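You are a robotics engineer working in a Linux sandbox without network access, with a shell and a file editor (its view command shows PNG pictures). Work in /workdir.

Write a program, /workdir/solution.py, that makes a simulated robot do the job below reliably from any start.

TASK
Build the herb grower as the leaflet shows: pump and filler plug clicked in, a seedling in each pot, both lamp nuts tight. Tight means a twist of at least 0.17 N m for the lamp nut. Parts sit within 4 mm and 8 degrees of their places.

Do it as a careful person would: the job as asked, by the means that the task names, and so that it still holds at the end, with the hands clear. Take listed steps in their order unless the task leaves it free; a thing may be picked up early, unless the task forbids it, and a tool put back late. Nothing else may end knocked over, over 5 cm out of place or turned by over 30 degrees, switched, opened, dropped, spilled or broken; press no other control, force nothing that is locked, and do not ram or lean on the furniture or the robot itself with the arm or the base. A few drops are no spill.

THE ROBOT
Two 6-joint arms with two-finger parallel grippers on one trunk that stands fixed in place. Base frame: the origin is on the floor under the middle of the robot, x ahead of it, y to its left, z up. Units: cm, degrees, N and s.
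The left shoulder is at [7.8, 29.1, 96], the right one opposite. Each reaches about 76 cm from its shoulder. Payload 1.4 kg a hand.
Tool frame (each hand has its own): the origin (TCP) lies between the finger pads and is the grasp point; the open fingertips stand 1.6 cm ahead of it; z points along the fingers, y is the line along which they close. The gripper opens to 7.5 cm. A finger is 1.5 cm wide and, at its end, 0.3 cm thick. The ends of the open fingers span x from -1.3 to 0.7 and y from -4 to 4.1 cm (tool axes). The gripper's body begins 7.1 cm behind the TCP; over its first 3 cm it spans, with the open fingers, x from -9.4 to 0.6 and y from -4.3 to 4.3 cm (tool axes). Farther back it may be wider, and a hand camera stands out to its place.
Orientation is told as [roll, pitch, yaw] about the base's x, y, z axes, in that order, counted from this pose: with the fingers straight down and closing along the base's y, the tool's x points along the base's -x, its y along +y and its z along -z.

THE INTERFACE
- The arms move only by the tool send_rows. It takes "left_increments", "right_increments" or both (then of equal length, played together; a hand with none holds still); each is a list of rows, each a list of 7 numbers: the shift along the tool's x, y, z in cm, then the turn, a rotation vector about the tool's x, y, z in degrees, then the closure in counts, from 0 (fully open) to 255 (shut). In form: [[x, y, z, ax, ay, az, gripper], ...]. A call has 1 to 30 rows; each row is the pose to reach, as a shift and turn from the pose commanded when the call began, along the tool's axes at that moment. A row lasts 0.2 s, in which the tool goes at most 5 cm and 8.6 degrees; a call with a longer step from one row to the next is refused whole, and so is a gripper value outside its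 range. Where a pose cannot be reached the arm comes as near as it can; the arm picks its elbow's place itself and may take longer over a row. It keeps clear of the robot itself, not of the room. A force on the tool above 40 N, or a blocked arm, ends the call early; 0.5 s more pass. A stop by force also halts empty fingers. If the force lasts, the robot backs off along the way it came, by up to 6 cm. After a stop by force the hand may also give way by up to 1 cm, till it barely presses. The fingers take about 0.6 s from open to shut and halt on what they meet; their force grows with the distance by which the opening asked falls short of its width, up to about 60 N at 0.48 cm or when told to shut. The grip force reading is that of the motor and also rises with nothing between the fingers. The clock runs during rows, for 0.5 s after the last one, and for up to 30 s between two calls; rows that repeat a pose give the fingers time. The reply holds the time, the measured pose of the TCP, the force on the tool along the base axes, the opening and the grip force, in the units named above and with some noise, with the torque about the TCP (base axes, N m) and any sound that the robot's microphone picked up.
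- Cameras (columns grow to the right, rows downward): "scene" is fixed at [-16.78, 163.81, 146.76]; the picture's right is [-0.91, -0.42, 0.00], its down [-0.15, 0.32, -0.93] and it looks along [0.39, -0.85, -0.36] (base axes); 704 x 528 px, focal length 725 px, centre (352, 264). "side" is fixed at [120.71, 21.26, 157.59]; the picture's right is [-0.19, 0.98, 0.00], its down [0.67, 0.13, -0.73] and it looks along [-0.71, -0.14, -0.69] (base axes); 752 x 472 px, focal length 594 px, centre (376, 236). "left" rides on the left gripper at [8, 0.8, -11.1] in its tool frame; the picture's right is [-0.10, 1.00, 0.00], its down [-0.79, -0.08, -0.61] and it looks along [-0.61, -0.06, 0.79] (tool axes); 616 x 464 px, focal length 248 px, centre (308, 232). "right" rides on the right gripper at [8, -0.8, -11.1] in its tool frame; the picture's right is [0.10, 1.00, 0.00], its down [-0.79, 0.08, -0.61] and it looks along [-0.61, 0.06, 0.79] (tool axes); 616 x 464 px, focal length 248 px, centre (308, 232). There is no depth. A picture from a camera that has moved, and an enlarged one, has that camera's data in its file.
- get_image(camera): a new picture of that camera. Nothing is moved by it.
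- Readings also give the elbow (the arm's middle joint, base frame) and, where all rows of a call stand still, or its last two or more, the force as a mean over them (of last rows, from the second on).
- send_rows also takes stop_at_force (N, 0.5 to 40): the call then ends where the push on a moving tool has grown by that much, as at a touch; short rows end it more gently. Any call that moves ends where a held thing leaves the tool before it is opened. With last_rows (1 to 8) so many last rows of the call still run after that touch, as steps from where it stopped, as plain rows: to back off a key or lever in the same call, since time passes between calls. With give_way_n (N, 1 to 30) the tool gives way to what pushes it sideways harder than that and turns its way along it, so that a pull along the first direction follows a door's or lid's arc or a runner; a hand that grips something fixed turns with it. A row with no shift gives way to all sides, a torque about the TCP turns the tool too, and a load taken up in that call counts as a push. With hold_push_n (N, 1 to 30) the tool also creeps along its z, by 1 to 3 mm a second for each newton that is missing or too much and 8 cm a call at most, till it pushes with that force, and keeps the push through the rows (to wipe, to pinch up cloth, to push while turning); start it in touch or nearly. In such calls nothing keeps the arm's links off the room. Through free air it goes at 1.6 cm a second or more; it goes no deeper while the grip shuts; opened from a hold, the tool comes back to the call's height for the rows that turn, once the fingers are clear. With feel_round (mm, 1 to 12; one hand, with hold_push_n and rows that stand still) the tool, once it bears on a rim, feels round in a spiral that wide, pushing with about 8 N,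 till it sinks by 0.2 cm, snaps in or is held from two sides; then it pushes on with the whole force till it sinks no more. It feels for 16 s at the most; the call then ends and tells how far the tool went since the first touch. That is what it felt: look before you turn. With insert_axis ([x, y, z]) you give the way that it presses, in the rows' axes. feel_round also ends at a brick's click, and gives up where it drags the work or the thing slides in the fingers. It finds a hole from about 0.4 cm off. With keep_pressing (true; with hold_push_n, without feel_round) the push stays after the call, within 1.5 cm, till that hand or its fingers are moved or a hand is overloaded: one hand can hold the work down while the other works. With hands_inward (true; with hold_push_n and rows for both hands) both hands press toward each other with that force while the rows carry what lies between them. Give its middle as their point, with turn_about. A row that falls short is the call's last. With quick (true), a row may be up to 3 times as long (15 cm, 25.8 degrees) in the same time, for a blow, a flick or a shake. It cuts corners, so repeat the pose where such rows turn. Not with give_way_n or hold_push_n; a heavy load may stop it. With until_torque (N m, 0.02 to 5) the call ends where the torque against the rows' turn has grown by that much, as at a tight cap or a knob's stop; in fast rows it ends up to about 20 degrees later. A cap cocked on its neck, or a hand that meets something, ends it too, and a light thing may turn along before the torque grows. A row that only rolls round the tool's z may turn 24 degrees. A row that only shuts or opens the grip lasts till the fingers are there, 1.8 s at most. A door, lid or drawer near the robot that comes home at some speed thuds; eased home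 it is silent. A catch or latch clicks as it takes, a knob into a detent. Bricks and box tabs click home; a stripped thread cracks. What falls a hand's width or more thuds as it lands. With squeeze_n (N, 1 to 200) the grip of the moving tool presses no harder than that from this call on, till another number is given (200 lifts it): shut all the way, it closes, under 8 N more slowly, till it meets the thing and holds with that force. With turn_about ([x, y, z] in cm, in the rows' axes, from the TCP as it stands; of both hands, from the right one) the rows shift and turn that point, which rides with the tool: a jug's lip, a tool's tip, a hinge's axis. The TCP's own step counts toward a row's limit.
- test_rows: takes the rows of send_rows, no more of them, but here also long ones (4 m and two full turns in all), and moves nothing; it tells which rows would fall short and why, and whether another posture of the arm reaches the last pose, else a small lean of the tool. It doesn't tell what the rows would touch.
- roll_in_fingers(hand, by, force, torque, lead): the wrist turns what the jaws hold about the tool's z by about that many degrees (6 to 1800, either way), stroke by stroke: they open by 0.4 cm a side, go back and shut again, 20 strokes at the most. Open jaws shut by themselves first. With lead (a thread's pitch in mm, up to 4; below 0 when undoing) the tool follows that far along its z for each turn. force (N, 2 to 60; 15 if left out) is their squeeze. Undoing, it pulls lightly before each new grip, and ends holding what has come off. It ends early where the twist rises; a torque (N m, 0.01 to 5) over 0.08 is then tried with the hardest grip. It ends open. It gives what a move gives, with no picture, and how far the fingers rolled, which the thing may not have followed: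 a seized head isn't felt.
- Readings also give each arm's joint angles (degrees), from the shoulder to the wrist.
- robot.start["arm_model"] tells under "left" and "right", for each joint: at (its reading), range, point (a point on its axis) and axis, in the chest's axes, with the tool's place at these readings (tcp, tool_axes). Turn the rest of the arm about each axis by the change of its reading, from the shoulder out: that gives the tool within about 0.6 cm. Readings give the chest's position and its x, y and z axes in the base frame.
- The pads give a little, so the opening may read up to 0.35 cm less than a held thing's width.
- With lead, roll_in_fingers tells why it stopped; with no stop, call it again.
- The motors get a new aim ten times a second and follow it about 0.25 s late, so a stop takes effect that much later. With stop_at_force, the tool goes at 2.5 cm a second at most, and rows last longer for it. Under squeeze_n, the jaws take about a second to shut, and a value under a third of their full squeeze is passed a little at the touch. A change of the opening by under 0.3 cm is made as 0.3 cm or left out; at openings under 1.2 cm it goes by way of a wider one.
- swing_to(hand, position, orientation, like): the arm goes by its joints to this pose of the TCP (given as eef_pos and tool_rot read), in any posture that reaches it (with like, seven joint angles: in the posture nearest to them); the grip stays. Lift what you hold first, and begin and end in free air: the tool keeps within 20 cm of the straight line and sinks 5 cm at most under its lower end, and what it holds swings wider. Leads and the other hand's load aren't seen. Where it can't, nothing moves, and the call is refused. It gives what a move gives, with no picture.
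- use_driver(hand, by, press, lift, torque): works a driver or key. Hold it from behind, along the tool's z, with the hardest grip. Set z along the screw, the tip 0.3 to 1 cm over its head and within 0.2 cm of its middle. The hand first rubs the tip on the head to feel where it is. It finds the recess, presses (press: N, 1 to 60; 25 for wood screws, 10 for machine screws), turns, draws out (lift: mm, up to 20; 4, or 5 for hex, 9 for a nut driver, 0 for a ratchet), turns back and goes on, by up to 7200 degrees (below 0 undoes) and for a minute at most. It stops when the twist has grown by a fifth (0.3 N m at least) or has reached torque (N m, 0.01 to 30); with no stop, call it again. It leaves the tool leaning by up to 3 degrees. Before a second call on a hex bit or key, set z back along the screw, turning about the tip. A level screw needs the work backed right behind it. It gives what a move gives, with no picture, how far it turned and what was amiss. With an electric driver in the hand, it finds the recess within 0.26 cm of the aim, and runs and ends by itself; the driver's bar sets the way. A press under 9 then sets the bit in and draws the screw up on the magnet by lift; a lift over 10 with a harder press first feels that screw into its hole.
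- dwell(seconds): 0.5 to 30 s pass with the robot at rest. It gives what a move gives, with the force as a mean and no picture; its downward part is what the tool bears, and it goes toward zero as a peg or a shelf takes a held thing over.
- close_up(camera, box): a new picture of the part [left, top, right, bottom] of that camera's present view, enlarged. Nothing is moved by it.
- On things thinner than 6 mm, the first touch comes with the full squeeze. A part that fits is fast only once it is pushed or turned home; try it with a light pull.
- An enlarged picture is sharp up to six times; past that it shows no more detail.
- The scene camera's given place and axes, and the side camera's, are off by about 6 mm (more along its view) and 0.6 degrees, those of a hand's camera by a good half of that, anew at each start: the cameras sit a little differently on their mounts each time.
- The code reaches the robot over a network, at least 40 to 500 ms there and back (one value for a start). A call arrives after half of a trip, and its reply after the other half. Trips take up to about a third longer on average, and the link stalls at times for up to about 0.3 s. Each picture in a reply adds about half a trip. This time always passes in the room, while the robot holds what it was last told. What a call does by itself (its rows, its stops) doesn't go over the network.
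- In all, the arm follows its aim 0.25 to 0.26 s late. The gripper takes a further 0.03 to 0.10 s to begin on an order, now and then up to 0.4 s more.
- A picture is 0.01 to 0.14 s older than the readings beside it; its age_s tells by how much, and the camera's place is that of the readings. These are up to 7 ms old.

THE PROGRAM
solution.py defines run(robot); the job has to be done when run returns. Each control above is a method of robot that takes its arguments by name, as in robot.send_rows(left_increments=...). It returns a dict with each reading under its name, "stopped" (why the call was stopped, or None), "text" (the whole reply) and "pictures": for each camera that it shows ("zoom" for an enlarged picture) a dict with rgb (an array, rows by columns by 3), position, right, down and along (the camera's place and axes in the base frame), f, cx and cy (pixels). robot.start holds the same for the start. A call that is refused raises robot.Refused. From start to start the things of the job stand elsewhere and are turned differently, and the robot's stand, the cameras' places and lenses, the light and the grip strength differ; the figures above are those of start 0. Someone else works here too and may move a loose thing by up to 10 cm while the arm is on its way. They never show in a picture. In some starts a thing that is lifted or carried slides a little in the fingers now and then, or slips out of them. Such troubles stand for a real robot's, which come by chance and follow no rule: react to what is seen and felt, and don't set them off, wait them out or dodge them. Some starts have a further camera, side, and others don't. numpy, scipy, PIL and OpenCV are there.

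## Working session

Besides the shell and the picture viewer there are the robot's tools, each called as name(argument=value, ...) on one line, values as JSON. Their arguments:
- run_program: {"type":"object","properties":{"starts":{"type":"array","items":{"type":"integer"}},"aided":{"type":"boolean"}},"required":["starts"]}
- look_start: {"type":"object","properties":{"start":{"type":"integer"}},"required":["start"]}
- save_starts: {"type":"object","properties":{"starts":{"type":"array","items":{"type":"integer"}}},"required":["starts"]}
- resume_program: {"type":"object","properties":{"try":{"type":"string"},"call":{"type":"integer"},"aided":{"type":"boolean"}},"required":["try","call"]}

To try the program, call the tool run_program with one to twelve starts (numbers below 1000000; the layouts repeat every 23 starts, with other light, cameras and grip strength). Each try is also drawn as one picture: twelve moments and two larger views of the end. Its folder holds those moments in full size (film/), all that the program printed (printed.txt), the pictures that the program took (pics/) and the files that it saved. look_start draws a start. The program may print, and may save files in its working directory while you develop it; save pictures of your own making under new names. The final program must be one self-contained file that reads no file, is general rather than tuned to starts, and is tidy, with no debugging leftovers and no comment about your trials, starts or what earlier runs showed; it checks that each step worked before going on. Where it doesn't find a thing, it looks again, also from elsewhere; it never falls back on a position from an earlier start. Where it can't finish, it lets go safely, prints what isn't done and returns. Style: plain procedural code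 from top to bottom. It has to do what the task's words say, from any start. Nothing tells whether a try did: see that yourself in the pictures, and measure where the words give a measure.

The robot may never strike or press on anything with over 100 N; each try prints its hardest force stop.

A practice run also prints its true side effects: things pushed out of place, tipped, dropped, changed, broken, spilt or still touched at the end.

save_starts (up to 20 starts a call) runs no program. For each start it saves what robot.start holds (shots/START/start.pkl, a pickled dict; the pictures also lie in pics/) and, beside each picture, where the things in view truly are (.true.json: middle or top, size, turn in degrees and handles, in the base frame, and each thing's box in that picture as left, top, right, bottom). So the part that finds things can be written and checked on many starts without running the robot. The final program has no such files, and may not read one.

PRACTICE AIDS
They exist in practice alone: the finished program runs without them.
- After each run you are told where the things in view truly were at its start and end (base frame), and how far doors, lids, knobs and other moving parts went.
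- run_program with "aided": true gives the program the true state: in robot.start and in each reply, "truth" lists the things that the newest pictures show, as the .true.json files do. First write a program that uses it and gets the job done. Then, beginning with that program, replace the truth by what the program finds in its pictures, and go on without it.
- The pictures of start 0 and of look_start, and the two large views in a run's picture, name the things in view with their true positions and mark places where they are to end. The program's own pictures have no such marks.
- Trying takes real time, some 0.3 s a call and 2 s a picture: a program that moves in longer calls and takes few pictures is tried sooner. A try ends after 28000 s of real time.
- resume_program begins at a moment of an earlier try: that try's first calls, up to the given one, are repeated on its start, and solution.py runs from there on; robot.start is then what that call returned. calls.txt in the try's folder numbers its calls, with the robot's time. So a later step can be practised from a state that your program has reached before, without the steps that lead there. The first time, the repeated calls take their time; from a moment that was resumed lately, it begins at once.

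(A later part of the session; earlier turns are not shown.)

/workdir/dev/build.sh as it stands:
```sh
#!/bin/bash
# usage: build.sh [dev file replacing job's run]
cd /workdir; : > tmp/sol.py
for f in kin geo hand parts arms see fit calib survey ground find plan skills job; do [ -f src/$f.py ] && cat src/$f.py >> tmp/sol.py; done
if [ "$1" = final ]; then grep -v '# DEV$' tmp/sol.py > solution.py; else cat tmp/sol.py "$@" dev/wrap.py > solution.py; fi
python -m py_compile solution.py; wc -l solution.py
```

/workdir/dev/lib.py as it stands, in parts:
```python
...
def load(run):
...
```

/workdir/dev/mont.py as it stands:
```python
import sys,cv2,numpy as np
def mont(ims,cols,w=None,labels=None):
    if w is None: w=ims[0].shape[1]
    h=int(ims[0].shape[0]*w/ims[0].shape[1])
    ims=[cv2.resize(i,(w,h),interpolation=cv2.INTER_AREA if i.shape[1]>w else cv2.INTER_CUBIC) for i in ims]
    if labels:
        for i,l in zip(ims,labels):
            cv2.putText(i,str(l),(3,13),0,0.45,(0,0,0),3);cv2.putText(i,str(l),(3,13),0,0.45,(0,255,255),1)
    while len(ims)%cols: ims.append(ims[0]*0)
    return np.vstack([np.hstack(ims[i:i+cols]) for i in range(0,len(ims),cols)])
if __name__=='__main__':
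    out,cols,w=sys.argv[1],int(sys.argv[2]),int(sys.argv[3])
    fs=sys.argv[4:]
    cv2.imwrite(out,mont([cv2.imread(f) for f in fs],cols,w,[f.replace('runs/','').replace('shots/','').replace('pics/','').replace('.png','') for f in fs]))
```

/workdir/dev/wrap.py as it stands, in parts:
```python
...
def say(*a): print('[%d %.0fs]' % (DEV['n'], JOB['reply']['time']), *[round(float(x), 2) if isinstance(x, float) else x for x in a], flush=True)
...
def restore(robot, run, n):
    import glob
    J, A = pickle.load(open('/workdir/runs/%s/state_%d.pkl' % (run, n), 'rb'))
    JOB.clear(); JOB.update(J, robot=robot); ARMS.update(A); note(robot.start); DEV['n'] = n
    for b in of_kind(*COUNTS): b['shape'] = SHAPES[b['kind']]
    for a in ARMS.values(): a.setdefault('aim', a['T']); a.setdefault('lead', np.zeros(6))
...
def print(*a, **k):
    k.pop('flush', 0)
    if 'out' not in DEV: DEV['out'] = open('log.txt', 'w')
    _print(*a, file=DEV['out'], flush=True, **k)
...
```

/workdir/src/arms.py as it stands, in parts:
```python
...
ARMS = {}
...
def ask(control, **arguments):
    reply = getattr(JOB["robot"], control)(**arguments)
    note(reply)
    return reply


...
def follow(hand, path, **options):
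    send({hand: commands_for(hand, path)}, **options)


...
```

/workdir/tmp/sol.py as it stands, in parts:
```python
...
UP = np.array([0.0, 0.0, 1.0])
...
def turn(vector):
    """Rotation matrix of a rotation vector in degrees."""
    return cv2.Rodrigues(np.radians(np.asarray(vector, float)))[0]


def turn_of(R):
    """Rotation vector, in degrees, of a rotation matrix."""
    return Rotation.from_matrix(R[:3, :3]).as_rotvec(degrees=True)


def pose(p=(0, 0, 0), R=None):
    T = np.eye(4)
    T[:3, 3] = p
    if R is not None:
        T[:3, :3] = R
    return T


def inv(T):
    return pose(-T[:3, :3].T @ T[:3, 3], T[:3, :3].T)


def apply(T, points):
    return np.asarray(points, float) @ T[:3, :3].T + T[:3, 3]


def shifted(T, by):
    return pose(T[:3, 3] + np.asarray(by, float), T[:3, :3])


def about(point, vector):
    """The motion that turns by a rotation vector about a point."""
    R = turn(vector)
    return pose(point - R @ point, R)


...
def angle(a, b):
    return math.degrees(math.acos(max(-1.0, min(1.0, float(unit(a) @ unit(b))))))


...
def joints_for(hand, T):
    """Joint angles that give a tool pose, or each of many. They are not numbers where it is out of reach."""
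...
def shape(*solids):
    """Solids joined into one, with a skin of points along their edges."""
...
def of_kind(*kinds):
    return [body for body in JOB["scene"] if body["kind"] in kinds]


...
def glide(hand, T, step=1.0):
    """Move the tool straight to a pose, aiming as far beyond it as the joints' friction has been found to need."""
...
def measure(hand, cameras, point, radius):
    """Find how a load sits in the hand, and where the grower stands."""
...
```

```bash
cd /workdir && cut -c1-230 runs/014_start0/log.txt; ls runs/014_start0; tail -3 runs/014_start0/calls.txt
```

```text
   plan pump 37.3 168 
      l 0 [50.   52.68 76.2 ] tilt 91 th -45 c4.4 [ 23.  38. 121. -24.  13.   2.] 
      l 71 [41.97  2.9  74.87] tilt 0 th -45 c2.9 [-57.  54.  95.  28.  45. -94.] 
      l 71 [41.97  2.9  74.87] tilt 0 th 10 c1.3 [-39.  50.  79.  47.  -9. -66.] 
      l 1 [52.03 12.53 75.29] tilt 0 th 10 c4.7 [-21.  59.  60.  50.  -4. -23.]
[81 164s]   refit pump n260 m0.97 err [ 0.1  -0.   -0.06] tilt 91.6/92 |
[82 166s]    home [-0.13 -0.06 -0.19 -0.04  0.28 -0.22] [ 0.  -1.2  0.3]
[83 167s]    home [-0.    0.03 -0.1   0.17  0.08 -0.04] [0.1 0.6 0.4]
[84 168s]    fingers 2.52 59.8 [-0.05  0.05  0.57]
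[85 169s]    fingers 2.52 59.7 [-0.71 -0.26  0.67]
[89 179s]   refit pump n163 m0.99 err [-0.02  0.05 -0.08] tilt 1.2/2 | tank n62 m0.86 err [ 0.04 -0.06 -0.01] tilt 0.6/0 |
[89 179s]   grasp changed [-0.01 -0.03 -0.04] [-0.06 -0.57 -0.06] eye (0.03746144567942193, 0.04613448291635812)
[90 181s]    home [ 0.12 -0.14  0.19  0.24 -0.99 -0.12] [-0.2  0.9  0.1]
[92 183s]    fingers 4.23 0.0 [-0.29  1.7   0.97]
[94 185s]   refit pump n232 m0.94 err [ 0.05  0.03 -0.  ] tilt 0.4/0 |
   plan pump 18.0 104 
      l 0 [41.86  2.94 74.86] tilt 0 th 5 c1.2 [-35.  54.  72.  50.   3.  35.] 
      l 1 [52.06 12.43 75.29] tilt 0 th 5 c4.8 [-23.  65.  49.  61.  -3. -37.]
[96 194s]   refit pump n256 m0.99 err [ 0.06  0.11 -0.  ] tilt 0.6/0 |
[97 195s]    home [ 0.02  0.15 -0.39  0.02  0.28  0.28] [-2.8  1.7  0.2]
[98 196s]    home [-0.06 -0.04 -0.1   0.03  0.17  0.09] [-3.6  2.5  0.8]
[99 197s]    home [-0.15 -0.06 -0.03  0.14  0.17  0.  ] [0.7 0.1 1.5]
[100 198s]    home [-0.04 -0.06  0.05  0.14  0.1  -0.02] [ 1.7  0.  -0.7]
[101 199s]    fingers 2.61 60.3 [0.7  0.31 1.12]
[102 199s]    fingers 2.61 59.4 [ 0.64 -0.71  1.67]
[106 205s]   refit pump n222 m0.95 err [-0.02  0.02 -0.06] tilt 1.2/0 | tank n759 m0.68 err [ 0.01  0.07 -0.02] tilt 0.5/0 |
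[106 205s]   grasp changed [-0.08 -0.05 -0.04] [ 0.14 -0.57 -0.01] eye (0.09650672901155603, 0.06951143121065217)
[107 207s]    home [-0.02  0.02 -0.18 -0.26  0.25  0.27] [1.7 0.1 0.9]
[109 207s]   refit pump n171 m0.70 err [ 0.13  0.04 -0.11] tilt 0.5/0 | tank n644 m0.68 err [ 0.07  0.08 -0.02] tilt 0.5/0 |
[109 207s]   grasp changed [-0.07  0.05  0.1 ] [-0.13  0.26  0.01] eye (0.02858979097174419, 0.031032872350457673)
[110 209s]    home [ 0.1  -0.11 -0.08 -0.18 -0.28  0.24] [-2.7  1.6 -0.8]
[111 209s]    home [-0.08  0.01  0.07 -0.11  0.24 -0.04] [ 1.1 -0.3  0.3]
[112 210s]    home [ 0.03 -0.11  0.27  0.04 -0.08 -0.27] [-3.9  1.  -0.6]
[113 211s]    home [ 0.09  0.01  0.26 -0.1  -0.13 -0.14] [-3.4  1.4 -0.2]
[114 212s]    home [-0.09  0.05 -0.14  0.13  0.05 -0.06] [-4.7  0.6 -0.8]
[114 212s] kept hover pump
[115 213s] down [-0.23  0.16 -1.07  0.23  0.39  0.04] [-0.4 -0.1  5. ]
[116 215s] press 4 [ 0.22 -0.03  0.86] [-0.22 -0.52  0.07] F [-1.41 -0.1   3.41] dq [ 0.    1.36  0.7   0.    0.64 -0.01] [-0.09  1.43  0.58  0.65  0.66 -0.02]
[117 217s] press 8 [ 0.2  -0.02  0.77] [ 0.03 -0.32  0.11] F [-0.98 -0.18  6.8 ] dq [ 0.    2.72  1.4  -0.01  1.22 -0.02] [-0.02  2.52  1.7   0.22  1.13 -0.13]
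[118 219s] press 14 [ 0.16 -0.03  0.63] [ 0.06 -0.45  0.01] F [ 1.53 -0.93 14.02] dq [ 0.    4.75  2.45 -0.03  2.13 -0.03] [-0.04  4.76  2.33  0.55  1.92 -0.05]
[119 221s] press 20 [ 0.1  -0.04  0.5 ] [ 0.14 -0.14 -0.07] F [-1.64  0.17 18.64] dq [ 0.    6.79  3.49 -0.06  3.06 -0.05] [-0.06  6.54  3.79  0.11  2.83 -0.06]
[120 224s] press 28 [-0.13  0.01  0.15] [ 0.21  0.19 -0.14] F [ 0.38  0.15 26.68] dq [ 0.    9.49  4.87 -0.13  4.33 -0.06] [0.   9.39 4.66 0.22 4.07 0.03]
[121 229s] press 0 [ 0.16 -0.02  0.78] [-0.23 -0.32  0.14] F [-1.14  0.53  0.09] dq [0. 0. 0. 0. 0. 0.] [-0.06  0.52  0.51 -0.62  0.08 -0.1 ]
[122 229s]   refit pump n128 m0.74 err [ 0.    0.05 -0.2 ] tilt 0.9/1 | tank n77 m0.90 err [-0.01  0.07 -0.02] tilt 0.5/0 |
[122 229s]   grasp changed [ 0.11 -0.03 -0.02] [-0.07 -0.22  0.01] eye (0.0502879073739429, 0.009689652743308748)
[123 230s]    fingers 3.6 0.0 [ 1.04 -0.38  0.7 ]
[125 233s]   refit pump n213 m0.87 err [-0.01 -0.11  0.1 ] tilt 0.7/0 |
[125 233s] kept pump
   plan deck 21.8 82 
      l 0 [64.55 39.5  74.9 ] tilt 0 th 29 c4.6 [ 7. 68. 47. 37. 11. 20.] 
      l 1 [51.97 12.57 80.18] tilt 0 th 29 c5.3 [-26.  43.  81.  38.  25.  52.]
[127 239s]   refit deck n528 m0.98 err [ 0.08 -0.05  0.03] tilt 0.1/0 |
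[128 240s]    home [-0.16 -0.01 -0.48 -0.02  0.53 -0.1 ] [ 1.  -0.1  1. ]
[129 241s]    home [ 0.    0.05  0.15  0.12 -0.29 -0.05] [-7.3 -1.1  1. ]
[130 242s]    home [-0.05 -0.   -0.18  0.09 -0.18 -0.1 ] [-1.2 -0.1  1. ]
[131 243s]    home [-0.12 -0.1   0.06  0.07  0.21 -0.2 ] [ 1.2 -0.8  1.9]
[132 244s]    home [-0.06 -0.07  0.14 -0.12  0.17  0.14] [ 0.8 -0.1  0.4]
[133 245s]    fingers 2.91 60.1 [2.36 0.96 0.45]
[134 246s]    fingers 2.91 60.0 [1.43 0.28 0.27]
[138 252s]   refit deck n1054 m0.97 err [ 0.04  0.1  -0.08] tilt 0.5/1 | tank n665 m0.67 err [ 0.15  0.09 -0.01] tilt 0.6/0 |
[138 252s]   grasp changed [0.12 0.04 0.04] [ 0.1  -0.05  0.01] eye (0.0964205729020231, 0.06380580708915733)
[139 254s]    home [ 0.25 -0.09  0.17 -0.21 -0.73 -0.25] [ 0.1 -0.6 -0.5]
[140 255s]    home [ 0.18 -0.04  0.4  -0.08 -0.47  0.13] [-1.5  1.  -1.9]
[141 256s]    home [ 0.18 -0.1   0.41 -0.07 -0.68  0.02] [-1.3  0.5 -0.6]
[142 257s]    home [ 0.05  0.02  0.22 -0.17 -0.31  0.06] [-1.  -0.2 -2.1]
[144 257s]   refit deck n1066 m0.97 err [ 0.01  0.2  -0.04] tilt 0.4/0 | tank n625 m0.64 err [ 0.2   0.16 -0.01] tilt 0.5/0 |
[144 257s]   grasp changed [-0.08 -0.   -0.01] [ 0.13 -0.08  0.  ] eye (0.037245785067442354, 0.07055015904195937)
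[145 258s]    home [-0.07 -0.01 -0.34  0.2   0.02  0.09] [-4.4  2.2 -1.3]
[146 259s]    home [-0.13  0.08 -0.32  0.17  0.23  0.26] [ 0.5 -0.6 -0.5]
[147 260s]    home [ 0.05  0.02  0.08 -0.17 -0.38  0.03] [-0.7  1.3 -2.2]
[148 261s]    home [ 0.02 -0.11  0.26 -0.07 -0.18 -0.16] [-2.6  0.2 -0.7]
[149 262s]    home [ 0.09  0.12  0.24 -0.04 -0.07  0.1 ] [ 5.2 -2.3 -1.6]
[149 262s] kept hover deck
[150 263s] down [ 0.04  0.06 -0.49  0.06  0.28  0.05] [-1.6  0.1 -0.8]
[151 265s] press 4 [-0.1  -0.04 -0.01] [-0.1   0.36 -0.12] F [-0.09 -0.14  3.21] dq [ 0.    1.35  0.83  0.61 -0.88 -0.01] [-0.03  1.06  0.69  0.77 -0.64  0.02]
[152 267s] press 8 [-0.18 -0.16 -0.13] [-0.18  0.33 -0.27] F [-0.75 -0.14  9.16] dq [ 0.    2.7   1.66  1.2  -1.75  0.  ] [ 0.04  2.64  1.54  1.22 -1.44  0.03]
[153 270s] press 0 [-0.13  0.   -0.05] [-0.01  0.41 -0.11] F [-2.03  1.45 -0.82] dq [0. 0. 0. 0. 0. 0.] [ 0.   -0.06  0.04 -0.34  0.13  0.03]
[154 270s]   refit deck n555 m0.99 err [ 0.04  0.13 -0.13] tilt 0.1/0 | tank n105 m0.77 err [ 0.17  0.19 -0.01] tilt 0.5/0 |
[154 270s]   grasp changed [ 0.01 -0.02 -0.  ] [-0.17  0.16 -0.03] eye (0.022211160223674784, 0.017007942346199227)
[155 271s]    fingers 3.72 0.1 [ 0.52 -0.5   0.  ]
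[157 273s]   refit deck n573 m0.98 err [ 0.05  0.06 -0.01] tilt 0.0/0 |
[157 273s] kept deck
   plan plug 18.4 104 
      l 0 [37.09 44.83 73.94] tilt 0 th 10 c1.6 [ 24.  32. 116.  23.  -5. -31.] 
      l 1 [52.13 12.69 82.66] tilt 0 th 10 c4.8 [-19.  56.  51.  69.   9.  64.]
[159 279s]   refit plug n220 m0.93 err [ 0.21  0.02 -0.07] tilt 1.3/0 |
[160 281s]    home [ 0.04 -0.04 -0.09  0.04 -0.13  0.01] [-0.5  0.4  0.2]
[161 282s]    home [-0.04 -0.18 -0.2  -0.08  0.33 -0.02] [1.  0.2 0.4]
[162 283s]    home [-0.02  0.04  0.08 -0.04  0.02  0.22] [-3.  -0.6  0.2]
[163 284s]    fingers 2.85 60.5 [0.07 0.3  0.27]
[164 284s]    fingers 2.85 60.0 [ 0.18  0.29 -0.05]
[168 290s]   refit plug n238 m0.94 err [ 0.08  0.22 -0.16] tilt 0.8/2 | tank n63 m0.94 err [ 0.21  0.32 -0.02] tilt 0.5/0 |
[168 290s]   grasp changed [-0.03  0.    0.03] [ 0.07  0.81 -0.01] eye (0.05502440421160812, 0.044036413528746744)
[169 291s]    home [ 0.25 -0.02  0.39  0.04 -0.76  0.16] [ 1.3 -0.7  0.1]
[170 292s]    home [-0.14  0.16 -0.19  0.11  0.22  0.14] [ 5.3 -2.8  0.4]
[171 293s]    home [ 0.03 -0.03  0.25 -0.1  -0.25 -0.01] [ 1.7 -0.8  0.3]
[172 294s]    home [ 0.04 -0.01  0.17 -0.1  -0.25 -0.02] [-0.5  0.  -1.3]
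[174 294s]   refit plug n227 m0.94 err [ 0.17  0.21 -0.13] tilt 0.7/3 | tank n79 m0.84 err [ 0.24  0.3  -0.02] tilt 0.6/0 |
[174 294s]   grasp changed [-0.1   0.02  0.03] [ 0.18 -0.32 -0.04] eye (0.055757789563398726, 0.02577362232610846)
[175 295s]    home [-0.02 -0.14 -0.09 -0.    0.13 -0.3 ] [-6.2  1.2 -0.9]
[176 296s]    home [-0.08  0.01 -0.39  0.    0.39 -0.02] [-3.1  1.3 -0.4]
[177 297s]    home [-0.18 -0.   -0.29  0.09  0.63 -0.08] [ 0.6 -0.5  0.5]
[178 298s]    home [-0.06 -0.09  0.01 -0.11  0.1  -0.13] [2.7 0.1 0.4]
[179 298s]    home [ 0.01 -0.    0.02  0.08 -0.1   0.14] [-1.2  0.6 -0.3]
[179 298s] kept hover plug
[180 300s] down [-0.03 -0.03 -0.33  0.15 -0.06  0.18] [ 0.7 -1.6  3.3]
[181 302s] press 4 [0.01 0.   0.09] [-0.11  0.09 -0.11] F [-1.61  0.25  3.49] dq [ 0.    1.36  0.73  0.03  0.17 -0.  ] [-0.11  1.2   0.77  0.12  0.3   0.19]
[182 303s] press 8 [ 0.02  0.03 -0.06] [-0.11  0.08  0.01] F [ 2.54 -0.77  9.15] dq [ 0.    2.71  1.46  0.06  0.36 -0.  ] [-0.04  2.68  1.28  0.28  0.47  0.08]
[183 305s] press 14 [-0.02 -0.04 -0.22] [-0.19  0.14 -0.09] F [ 1.44 -0.73 14.48] dq [ 0.    4.74  2.55  0.11  0.6  -0.  ] [-0.07  4.65  2.27  0.55  0.79  0.08]
    #184 heard: snap
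[184 307s] press 20 [-0.02 -0.05 -0.42] [-0.11  0.46 -0.03] F [ 0.96 -0.21 19.25] dq [ 0.    6.77  3.65  0.15  0.95 -0.01] [-0.09  6.2   3.87  0.22  1.11 -0.03]
[185 310s] press 28 [-0.21 -0.05 -0.74] [-0.03  0.95 -0.04] F [ 0.49  0.3  25.89] dq [ 0.    9.48  5.1   0.21  1.35 -0.01] [-0.12  8.74  5.04  0.38  1.57  0.06]
[186 315s] press 0 [-0.02 -0.03 -0.09] [-0.29  0.23  0.08] F [ 0.73 -0.23  0.72] dq [0. 0. 0. 0. 0. 0.] [-0.12 -0.12 -0.11  0.13  0.41 -0.01]
[187 315s]   refit plug n101 m0.88 err [ 0.22  0.29 -0.29] tilt 0.8/0 | tank n0 m0.00 err [ 0.2   0.3  -0.02] tilt 0.6/0 |
[187 315s]   grasp changed [-0.05 -0.02  0.16] [-0.09  0.81  0.02] eye (0.028307066752657983, 0.008006262818082026)
[188 316s]    fingers 3.63 0.1 [ 2.34 -0.66  0.19]
[190 318s]   refit plug n220 m0.84 err [ 0.28  0.2  -0.22] tilt 1.0/0 |
[190 318s] kept plug
calls.txt
f0081.jpg
f0089.jpg
f0094.jpg
f0096.jpg
f0106.jpg
f0109.jpg
f0122.jpg
f0125.jpg
f0127.jpg
f0138.jpg
f0144.jpg
f0154.jpg
f0157.jpg
f0159.jpg
f0168.jpg
f0174.jpg
f0187.jpg
f0190.jpg
film
film.png
log.pkl
log.txt
pics
printed.txt
solution.py
state_114.pkl
state_125.pkl
state_149.pkl
state_157.pkl
state_179.pkl
state_190.pkl
189 317.8 s send_rows
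190 317.8 s close_up
191 322.9 s send_rows
```

```bash
cd /workdir && cat > dev/fm.py <<'EOF'
import sys,cv2,numpy as np,glob
from mont import mont
run=glob.glob('/workdir/runs/'+sys.argv[1]+('' if '_' in sys.argv[1] else '_*'))[0]; cols=int(sys.argv[2]); w=int(sys.argv[3]); ims=[]
for n in sys.argv[4:]:
    im=cv2.imread('%s/f%04d.jpg'%(run,int(n))); ims+=[im[:,i:i+616] for i in range(0,im.shape[1],616)]
cv2.imwrite('/workdir/tmp/g.png',mont(ims,cols,w))
EOF
rm -f tmp/g.png; python dev/fm.py 014 3 560 106 109 122 125 144 174
```

```text
(no output)
```

View /workdir/tmp/g.png

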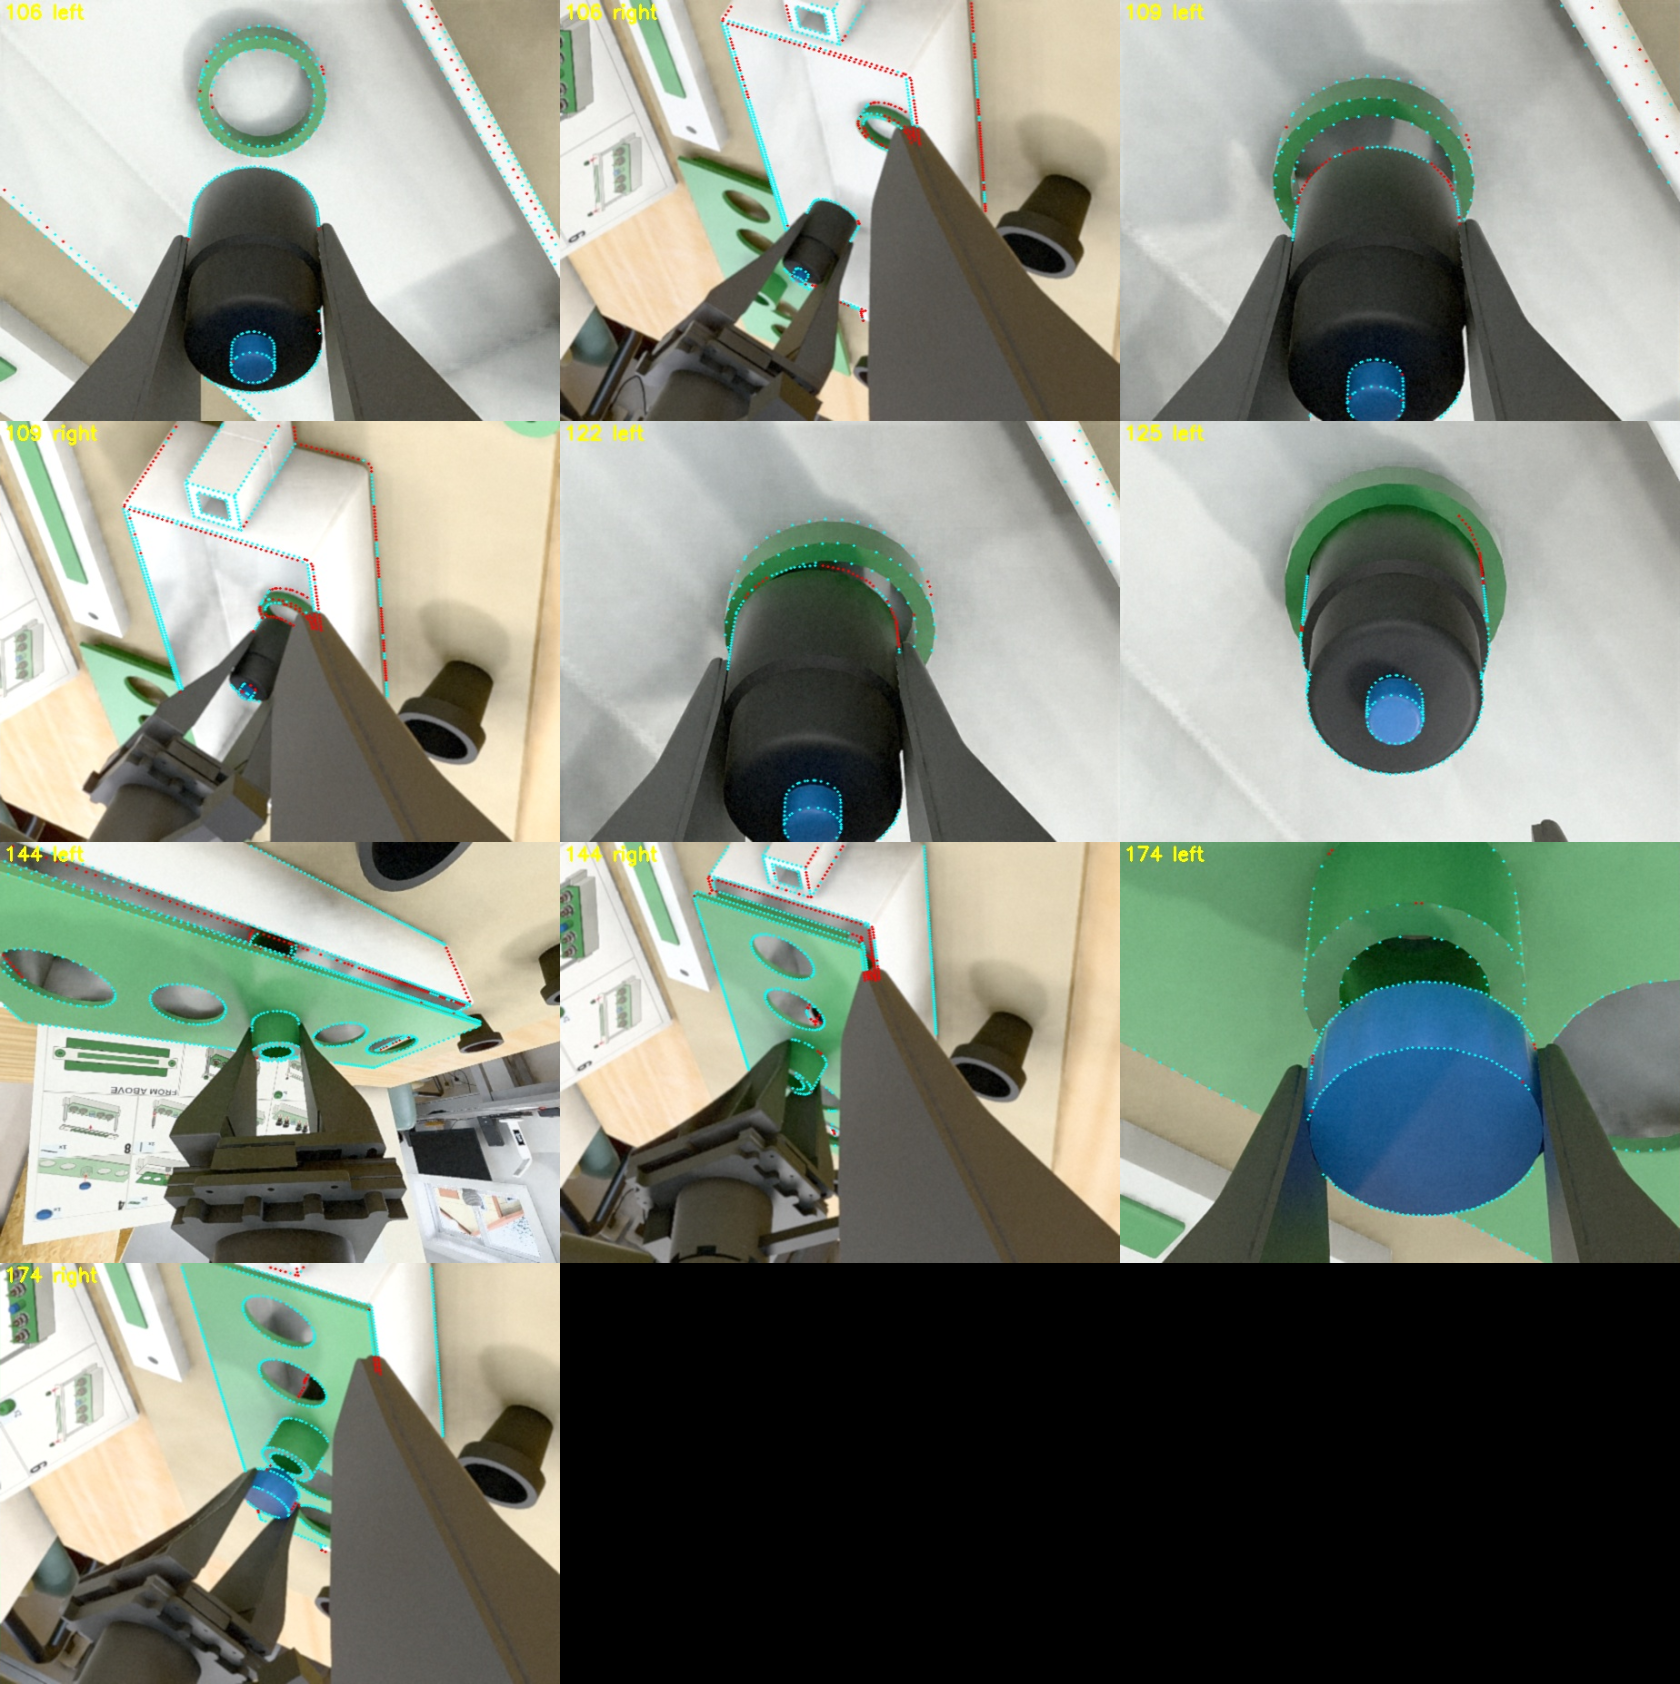

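```bash
cd /workdir && cat > dev/x2.py <<'EOF'

def run(robot):
    restore(robot, '014_start0', 114)
    hand='left'; arm=ARMS[hand]; T0=shifted(arm['T'],2*UP); rng=np.random.default_rng(0)
    W=np.array([1,1,-1.3,2,-1,1])
    pats=dict(none=[0],
      a=[0.5*(1-i/14)*(-1)**i for i in range(15)],
      b=[0.35*(1-(i//2)/10)*(-1)**(i//2) for i in range(21)],
      c=[0.3*(1-i/8)*(-1)**i for i in range(9)])
    for name,p in pats.items():
        E=[]
        for k in range(7):
            T=about(T0[:3,3],rng.normal(0,.5,3))@shifted(T0,rng.uniform(-.5,.5,3)); q=joints_for(hand,T)
            follow(hand,[q]+[q+W*a for a in p])
            E.append(np.r_[arm['read'][:3,3]-arm['command'][:3,3],joints_for(hand,arm['read'])-joints_for(hand,arm['command'])])
            say(name,E[-1],arm['force'])
        print(name,np.mean(E,0),np.std(E,0))
    # per joint dead band
    q=joints_for(hand,T0)
    for j in range(6):
        o=[]
        for s in (1,-1):
            follow(hand,[q-s*np.eye(6)[j]*1.2]*2+[q-s*np.eye(6)[j]*a for a in (.9,.6,.3,0)])
            o.append((joints_for(hand,arm['read'])-joints_for(hand,arm['command']))[j])
        say('joint',j,np.array(o))
EOF
dev/build.sh dev/x2.py
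```

```text
1623 solution.py
```

resume_program(try="014_start0", call=114)

```text
start 0: the program ran to its end; ended at 320 s after 40 calls; force stops 0; side effects: hg pump is still touched; picture: runs/015_start0/film.png
truly, at the start (base frame, cm): grower tank middle [52.0, 12.5, 77.9], turned -90.0 degrees; pot deck middle [64.5, 39.5, 76.4], turned -90.0 degrees; grow pot middle [42.3, 58.2, 75.8], turned 177.0 degrees; seedling plug middle [41.0, -22.0, 78.2], turned -85.0 degrees; grow pot middle [54.0, 43.0, 77.0], turned -90.0 degrees; seedling plug middle [46.2, -14.8, 78.2], turned -53.0 degrees; grow pot middle [43.6, 36.9, 77.0], turned -158.0 degrees; seedling plug middle [37.6, -27.7, 77.3], turned -103.0 degrees; grow pot middle [42.2, 14.3, 77.0], turned -91.0 degrees; seedling plug middle [66.8, -31.1, 77.3], turned -44.0 degrees; lamp post middle [60.6, -17.5, 76.4], turned -90.0 degrees; lamp post middle [60.6, -24.0, 76.4], turned -90.0 degrees; lamp bar middle [66.8, 5.0, 75.7], turned -90.0 degrees; water pump middle [48.1, 51.5, 76.2], turned -147.0 degrees; filler plug middle [37.0, 44.8, 74.9], turned 141.0 degrees; lamp nut middle [57.6, -10.5, 75.5], turned -115.0 degrees
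truly, at the end (base frame, cm): grower tank middle [52.0, 12.5, 77.9], turned -90.0 degrees; pot deck middle [64.5, 39.5, 76.4], turned -90.0 degrees; grow pot middle [42.3, 58.2, 75.8], turned 177.0 degrees; seedling plug middle [41.0, -22.0, 78.2], turned -85.0 degrees; grow pot middle [54.0, 43.0, 77.0], turned -90.0 degrees; seedling plug middle [46.2, -14.8, 78.2], turned -53.0 degrees; grow pot middle [43.6, 36.9, 77.0], turned -158.0 degrees; seedling plug middle [37.6, -27.7, 77.3], turned -103.0 degrees; grow pot middle [42.2, 14.3, 77.0], turned -91.0 degrees; seedling plug middle [66.8, -31.1, 77.3], turned -44.0 degrees; lamp post middle [60.6, -17.5, 76.4], turned -90.0 degrees; lamp post middle [60.6, -24.0, 76.4], turned -90.0 degrees; lamp bar middle [66.8, 5.0, 75.7], turned -90.0 degrees; water pump middle [52.0, 12.4, 80.7], turned -82.0 degrees; filler plug middle [37.0, 44.8, 74.9], turned 141.0 degrees; lamp nut middle [57.6, -10.5, 75.5], turned -115.0 degrees
real 105 s, cpu 2 s
```

```bash
cd /workdir && cut -c1-230 runs/015_start0/log.txt
```

```text
[115 213s] none [-0.03 -0.05 -0.5  -0.08  0.89 -0.51  0.08  0.02 -0.17] [ 2.1 -0.2 -1.3]
[116 214s] none [ 0.03 -0.23  0.16 -0.18 -0.35  0.31 -0.35 -0.14  0.32] [-2.  -0.2  0.3]
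[117 215s] none [-0.29  0.07 -0.68 -0.1   1.1  -0.52  0.65  0.22  0.12] [ 2.7 -1.2 -1.7]
[118 216s] none [-0.13  0.21 -0.36  0.18 -0.04  0.92 -0.62 -0.   -0.15] [-0.5 -0.1 -0.7]
[119 217s] none [ 0.08 -0.01  0.18  0.07 -0.6   0.76 -0.68 -0.15  0.2 ] [-2.  -0.2 -1.1]
[120 218s] none [-0.07  0.2  -0.34  0.08  0.6  -0.4   0.39  0.31 -0.06] [ 1.9 -0.1 -1.5]
[121 219s] none [-0.15  0.24 -0.54  0.14  0.62  0.05  0.07  0.21 -0.15] [ 1.9 -1.  -0.3]
none [-0.08  0.06 -0.3   0.02  0.31  0.09 -0.06  0.07  0.01] [0.11 0.16 0.31 0.13 0.6  0.55 0.47 0.17 0.18]
[122 222s] a [-0.04  0.05 -0.15  0.05  0.2  -0.04  0.06 -0.04  0.  ] [-0.5  0.4 -0.5]
[123 226s] a [-0.09  0.07 -0.3   0.    0.24  0.23 -0.16  0.13  0.05] [ 0.2  0.4 -0.2]
[124 230s] a [-0.08  0.12 -0.13  0.09  0.23 -0.14  0.28  0.02 -0.06] [-1.4 -0.2 -0.9]
[125 234s] a [-0.08  0.01 -0.34 -0.02  0.23  0.36 -0.36  0.03  0.13] [-1.9  0.8 -0.2]
[126 238s] a [-0.01  0.06 -0.09  0.07  0.21 -0.17  0.18  0.01  0.13] [ 0.4 -0.8 -1.2]
[127 242s] a [ 0.07  0.08  0.07  0.09  0.02 -0.21  0.17  0.07  0.09] [ 4.  -1.3 -0.8]
[128 245s] a [-0.13  0.09 -0.37  0.03  0.13  0.61 -0.42  0.06 -0.  ] [ 1.6 -1.2 -0.2]
a [-0.05  0.07 -0.19  0.05  0.18  0.09 -0.04  0.04  0.05] [0.06 0.03 0.15 0.04 0.07 0.29 0.26 0.05 0.07]
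[129 250s] b [ 0.   -0.04 -0.02 -0.04  0.14 -0.22  0.15 -0.01  0.07] [-0.5 -0.3  0.3]
[130 255s] b [-0.06  0.03 -0.15 -0.02  0.41 -0.45  0.42  0.11 -0.04] [-1.2  0.3  0.8]
[131 260s] b [-0.1   0.04 -0.26 -0.03  0.31 -0.01  0.06  0.11 -0.09] [-0.6 -0.6 -1.3]
[132 266s] b [ 0.    0.03 -0.06  0.    0.13 -0.13  0.07  0.09 -0.16] [ 1.8 -0.3 -0.4]
[133 270s] b [ 0.    0.02 -0.09 -0.    0.31 -0.38  0.27  0.07 -0.1 ] [ 0.3  1.  -0.1]
[134 276s] b [-0.09  0.03 -0.16  0.02  0.14  0.12  0.   -0.05 -0.  ] [-2.   1.3  0.6]
[135 280s] b [ 0.04  0.01  0.01 -0.03  0.16 -0.34  0.25  0.18  0.06] [ 0.  -0.7  0.2]
b [-0.03  0.02 -0.1  -0.01  0.23 -0.2   0.17  0.07 -0.04] [0.05 0.03 0.09 0.02 0.11 0.19 0.14 0.07 0.08]
[136 283s] c [-0.05 -0.   -0.19 -0.05  0.15  0.15 -0.16  0.08  0.04] [ 0.  -0.5 -1.3]
[137 286s] c [ 0.01 -0.04  0.07 -0.04  0.23 -0.59  0.48 -0.01 -0.04] [-2.1 -0.3 -0.2]
[138 288s] c [-0.19  0.04 -0.53 -0.03  0.42  0.43 -0.36  0.02 -0.18] [ 2.2 -2.   0. ]
[139 291s] c [-0.1   0.08 -0.4   0.03  0.5  -0.03 -0.02  0.03 -0.12] [ 1.3 -0.2  0.4]
[140 294s] c [-0.06  0.01 -0.15 -0.02 -0.09  0.51 -0.4   0.02 -0.17] [-0.3  0.1  0.1]
[141 296s] c [-0.17  0.1  -0.44  0.09  0.3   0.45 -0.28 -0.11 -0.16] [ 0.3 -0.9 -2. ]
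[142 299s] c [-0.02  0.02 -0.06 -0.01  0.08 -0.02  0.06  0.09  0.13] [-1.4  0.3 -1. ]
c [-0.08  0.03 -0.24 -0.    0.23  0.13 -0.1   0.02 -0.07] [0.07 0.04 0.2  0.05 0.19 0.36 0.29 0.06 0.11]
[144 302s] joint 0 [-0.06  0.13]
[146 306s] joint 1 [-0.16  0.58]
[148 309s] joint 2 [ 0.31 -0.2 ]
[150 313s] joint 3 [-0.52  0.2 ]
[152 317s] joint 4 [-0.17  0.46]
[154 320s] joint 5 [-0.21  0.28]
```

```bash
cd /workdir && cat > dev/x2.py <<'EOF'

def settle(hand,T,n=12,A=0.45):
    W=np.array([0.7,1,-1.2,2,-1.2,1]); arm=ARMS[hand]
    q=joints_for(hand,pose(T[:3, 3] + arm["lead"][:3], turn(arm["lead"][3:]) @ T[:3, :3]))
    follow(hand,[q]+[q+W*A*(1-(i//2)/n)*(-1)**(i//2) for i in range(2*n+1)])
    return np.r_[T[:3, 3] - arm["T"][:3, 3], turn_of(T[:3, :3] @ arm["T"][:3, :3].T)]
def run(robot):
    restore(robot, '014_start0', 114)
    hand='left'; arm=ARMS[hand]; tank=of_kind('tank')[0]; b=arm['load']
    R=turn(turn_of(b['T'])*UP)
    goal=lambda d: pose(apply(tank['T'],[0,0,.4])+d,R)@inv(arm['grasp'])
    arm['lead']*=0
    say('settle',settle(hand,goal([0,0,1.4])))
    for _ in range(2): measure(hand,[hand],b['T'][:3,3],4)
    for off in ([0,0],[0.15,0],[0,-.2],[-.25,.1],[.2,.25]):
        arm['lead']*=0
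        say('settle',off,settle(hand,goal([*off,1.15])),b['T'][:3,3]-apply(tank['T'],[0,0,.4]))
        c=arm['command']
        r=ask('send_rows',left_increments=[[0,0,0,0,0,0,255]]*5,hold_push_n=8,feel_round=5,insert_axis=(c[:3,:3].T@-UP).tolist())
        say('felt',r['stopped'],b['T'][:3,3]-apply(tank['T'],[0,0,.4]),angle(b['T'][:3,2],UP),arm['force']); print([l for l in r['text'].split('\n') if not l.startswith(('left_','right_','chest'))])
        arm.update(command=arm['read'],aim=arm['T'])
        say('up',settle(hand,shifted(arm['T'],4*UP)))
        arm.update(command=shifted(arm['read'],[0.03,-.02,0.1]),aim=arm['T'])
        glide(hand,goal([0,0,2]))
EOF
dev/build.sh dev/x2.py
```

```text
1622 solution.py
```

resume_program(try="014_start0", call=114)

```text
start 0: the program ran to its end; ended at 371 s after 23 calls; force stops 0; side effects: hg pump is still touched; picture: runs/016_start0/film.png
truly, at the start (base frame, cm): grower tank middle [52.0, 12.5, 77.9], turned -90.0 degrees; pot deck middle [64.5, 39.5, 76.4], turned -90.0 degrees; grow pot middle [42.3, 58.2, 75.8], turned 177.0 degrees; seedling plug middle [41.0, -22.0, 78.2], turned -85.0 degrees; grow pot middle [54.0, 43.0, 77.0], turned -90.0 degrees; seedling plug middle [46.2, -14.8, 78.2], turned -53.0 degrees; grow pot middle [43.6, 36.9, 77.0], turned -158.0 degrees; seedling plug middle [37.6, -27.7, 77.3], turned -103.0 degrees; grow pot middle [42.2, 14.3, 77.0], turned -91.0 degrees; seedling plug middle [66.8, -31.1, 77.3], turned -44.0 degrees; lamp post middle [60.6, -17.5, 76.4], turned -90.0 degrees; lamp post middle [60.6, -24.0, 76.4], turned -90.0 degrees; lamp bar middle [66.8, 5.0, 75.7], turned -90.0 degrees; water pump middle [48.1, 51.5, 76.2],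 turned -147.0 degrees; filler plug middle [37.0, 44.8, 74.9], turned 141.0 degrees; lamp nut middle [57.6, -10.5, 75.5], turned -115.0 degrees
truly, at the end (base frame, cm): grower tank middle [51.9, 12.5, 77.9], turned -90.0 degrees; pot deck middle [64.5, 39.5, 76.4], turned -90.0 degrees; grow pot middle [42.3, 58.2, 75.8], turned 177.0 degrees; seedling plug middle [41.0, -22.0, 78.2], turned -85.0 degrees; grow pot middle [54.0, 43.0, 77.0], turned -90.0 degrees; seedling plug middle [46.2, -14.8, 78.2], turned -53.0 degrees; grow pot middle [43.6, 36.9, 77.0], turned -158.0 degrees; seedling plug middle [37.6, -27.7, 77.3], turned -103.0 degrees; grow pot middle [42.2, 14.3, 77.0], turned -91.0 degrees; seedling plug middle [66.8, -31.1, 77.3], turned -44.0 degrees; lamp post middle [60.6, -17.5, 76.4], turned -90.0 degrees; lamp post middle [60.6, -24.0, 76.4], turned -90.0 degrees; lamp bar middle [66.8, 5.0, 75.7], turned -90.0 degrees; water pump middle [52.2, 12.5, 79.5], turned -82.0 degrees; filler plug middle [37.0, 44.8, 74.9], turned 141.0 degrees; lamp nut middle [57.6, -10.5, 75.5], turned -115.0 degrees
real 283 s, cpu 2 s
```

```bash
cd /workdir && grep -v '^    #' runs/016_start0/log.txt | cut -c1-330
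```

```text
[115 218s] settle [-0.04 -0.05  0.14 -0.29 -0.   -0.15]
[116 218s]   refit pump n97 m0.97  | tank n58 m0.93  |
[116 218s]   grasp changed [ 0.31  0.01 -0.03] [-0.58  6.17  0.05] eye (0.03440784595859914, 0.00735077879313821)
[117 218s]   refit pump n89 m0.87  | tank n59 m0.88  |
[117 218s]   grasp changed [0.01 0.01 0.05] [ 0.   -0.31  0.  ] eye (0.02008335804057584, 0.003761590653391716)
[118 224s] settle [0, 0] [ 0.05  0.01  0.19 -0.07 -0.21  0.07] [-0.06 -0.    0.96]
[119 242s] felt None [-0.22 -0.09  0.05] 5.47 [-0.71  0.31  8.03]
['time: 241.7', "left joints allow a turn about the tool's z of: [200.0, -40.0]", 'the left tool went since the first touch: [-0.38, -0.14, -0.49]']
[120 248s] up [ 1.67 -1.03  3.1  -2.49 -5.08  0.28]
[122 255s] settle [0.15, 0] [ 0.15 -0.01  0.22 -0.11 -0.07 -0.31] [0.   0.02 0.93]
[123 272s] felt None [ 0.59 -0.31  0.63] 3.57 [-1.77  0.84  8.08]
['time: 272.4', "left joints allow a turn about the tool's z of: [200.0, -40.0]", 'the left tool went since the first touch: [0.24, -0.02, -0.05]']
[124 278s] up [ 0.64 -0.68  3.32 -3.08 -1.77 -0.52]
[126 285s] settle [0, -0.2] [ 0.13 -0.04  0.19  0.05 -0.17 -0.12] [-0.13 -0.17  0.96]
[127 304s] felt None [-0.22 -0.12  0.06] 2.76 [-2.35  0.89  8.07]
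['time: 303.5', "left joints allow a turn about the tool's z of: [200.0, -40.0]", 'the left tool went since the first touch: [0.12, 0.04, -0.05]']
[128 309s] up [-1.15 -0.01  2.68 -0.93  2.65 -0.84]
[130 316s] settle [-0.25, 0.1] [ 0.16 -0.08  0.32 -0.12 -0.28  0.15] [-0.42  0.18  0.83]
[131 334s] felt None [0.07 0.05 0.56] 3.68 [-1.28  0.03  8.14]
['time: 333.9', "left joints allow a turn about the tool's z of: [200.0, -40.0]", 'the left tool went since the first touch: [0.1, -0.06, 0.01]']
[132 340s] up [ 0.71 -1.07  3.44 -3.12 -2.19 -0.69]
[134 346s] settle [0.2, 0.25] [ 0.01  0.02 -0.08  0.04 -0.04  0.01] [0.19 0.22 1.23]
[135 364s] felt None [ 0.58 -0.13  0.63] 1.47 [-1.84  1.05  8.11]
['time: 364.3', "left joints allow a turn about the tool's z of: [200.0, -40.0]", 'the left tool went since the first touch: [0.14, -0.07, -0.02]']
[136 370s] up [ 0.5   0.04  3.37 -1.35 -1.01 -0.57]
```

```bash
cd /workdir && python - <<'EOF'
import json,glob,collections,pickle
S=collections.defaultdict(set)
for f in glob.glob('shots/*/pics/*.true.json'):
    for t in json.load(open(f))['things']: S[t['name']].add(tuple(t.get('size',())))
for k,v in S.items(): print(k,v)
s,L=pickle.load(open('runs/014_start0/log.pkl','rb'))
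for i in (125,174,187,190):
    print(i,[t for t in L[i-79][2].get('truth',[]) if t['name'] in('water pump','filler plug','pot deck')])
EOF
ls runs/014_start0/pics | head -60 | tr '\n' ' '; rm -f tmp/g.png; python dev/fm.py 014 2 800 138 89 154
```

```text
grower tank {(32.8, 10.0, 6.0)}
pot deck {(27.8, 10.0, 3.1)}
grow pot {(4.6, 4.4, 4.3)}
seedling plug {(3.0, 3.0, 6.7)}
lamp post {(1.4, 1.4, 17.2)}
lamp bar {(33.6, 3.8, 1.6)}
water pump {(2.8, 2.8, 4.5)}
filler plug {(3.0, 3.0, 1.8)}
lamp nut {(2.5, 2.4, 1.2)}
125 [{'name': 'pot deck', 'centre': [64.5, 39.5, 76.4], 'size': [27.8, 10.0, 3.1], 'yaw': -90.0, 'tilt': 0, 'foot_top_z': [74.9, 78.0]}, {'name': 'water pump', 'centre': [52.0, 12.5, 78.0], 'size': [2.8, 2.8, 4.5], 'yaw': -76.0, 'tilt': 0, 'foot_top_z': [75.7, 80.2]}, {'name': 'filler plug', 'centre': [37.0, 44.8, 74.9], 'size': [3.0, 3.0, 1.8], 'yaw': 141.0, 'tilt': 0, 'foot_top_z': [74.0, 75.8]}]
174 [{'name': 'pot deck', 'centre': [52.0, 12.5, 81.7], 'size': [27.8, 10.0, 3.1], 'yaw': -90.0, 'tilt': 0, 'foot_top_z': [80.2, 83.3]}, {'name': 'water pump', 'centre': [52.0, 12.5, 78.0], 'size': [2.8, 2.8, 4.5], 'yaw': -76.0, 'tilt': 0, 'foot_top_z': [75.7, 80.2]}, {'name': 'filler plug', 'centre': [52.0, 12.7, 84.9], 'size': [3.0, 3.0, 1.8], 'yaw': -167.0, 'tilt': 3, 'foot_top_z': [83.9, 85.9]}]
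187 [{'name': 'pot deck', 'centre': [52.0, 12.5, 81.8], 'size': [27.8, 10.0, 3.1], 'yaw': -90.0, 'tilt': 0, 'foot_top_z': [80.2, 83.3]}, {'name': 'water pump', 'centre': [52.0, 12.5, 78.0], 'size': [2.8, 2.8, 4.5], 'yaw': -76.0, 'tilt': 0, 'foot_top_z': [75.7, 80.2]}, {'name': 'filler plug', 'centre': [52.0, 12.5, 83.6], 'size': [3.0, 3.0, 1.8], 'yaw': -167.0, 'tilt': 0, 'foot_top_z': [82.7, 84.5]}]
190 [{'name': 'pot deck', 'centre': [52.0, 12.5, 81.7], 'size': [27.8, 10.0, 3.1], 'yaw': -90.0, 'tilt': 0, 'foot_top_z': [80.2, 83.3]}, {'name': 'water pump', 'centre': [52.0, 12.5, 78.0], 'size': [2.8, 2.8, 4.5], 'yaw': -76.0, 'tilt': 0, 'foot_top_z': [75.7, 80.2]}, {'name': 'filler plug', 'centre': [52.0, 12.5, 83.6], 'size': [3.0, 3.0, 1.8], 'yaw': -167.0, 'tilt': 0, 'foot_top_z': [82.7, 84.5]}]
098_zoom.json 098_zoom.png 107_zoom.json 107_zoom.png 113_zoom.json 113_zoom.png 116_zoom.json 116_zoom.png 126_zoom.json 126_zoom.png 127_zoom.json 127_zoom.png 129_zoom.json 129_zoom.png 130_zoom.json 130_zoom.png 145_zoom.json 145_zoom.png 148_zoom.json 148_zoom.png 150_zoom.json 150_zoom.png 161_zoom.json 161_zoom.png 162_zoom.json 162_zoom.png 168_zoom.json 168_zoom.png 169_zoom.json 169_zoom.png 180_zoom.json 180_zoom.png 183_zoom.json 183_zoom.png 185_zoom.json 185_zoom.png 194_zoom.json 194_zoom.png 195_zoom.json 195_zoom.png 200_zoom.json 200_zoom.png 201_zoom.json 201_zoom.png 215_zoom.json 215_zoom.png 219_zoom.json 219_zoom.png 
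```

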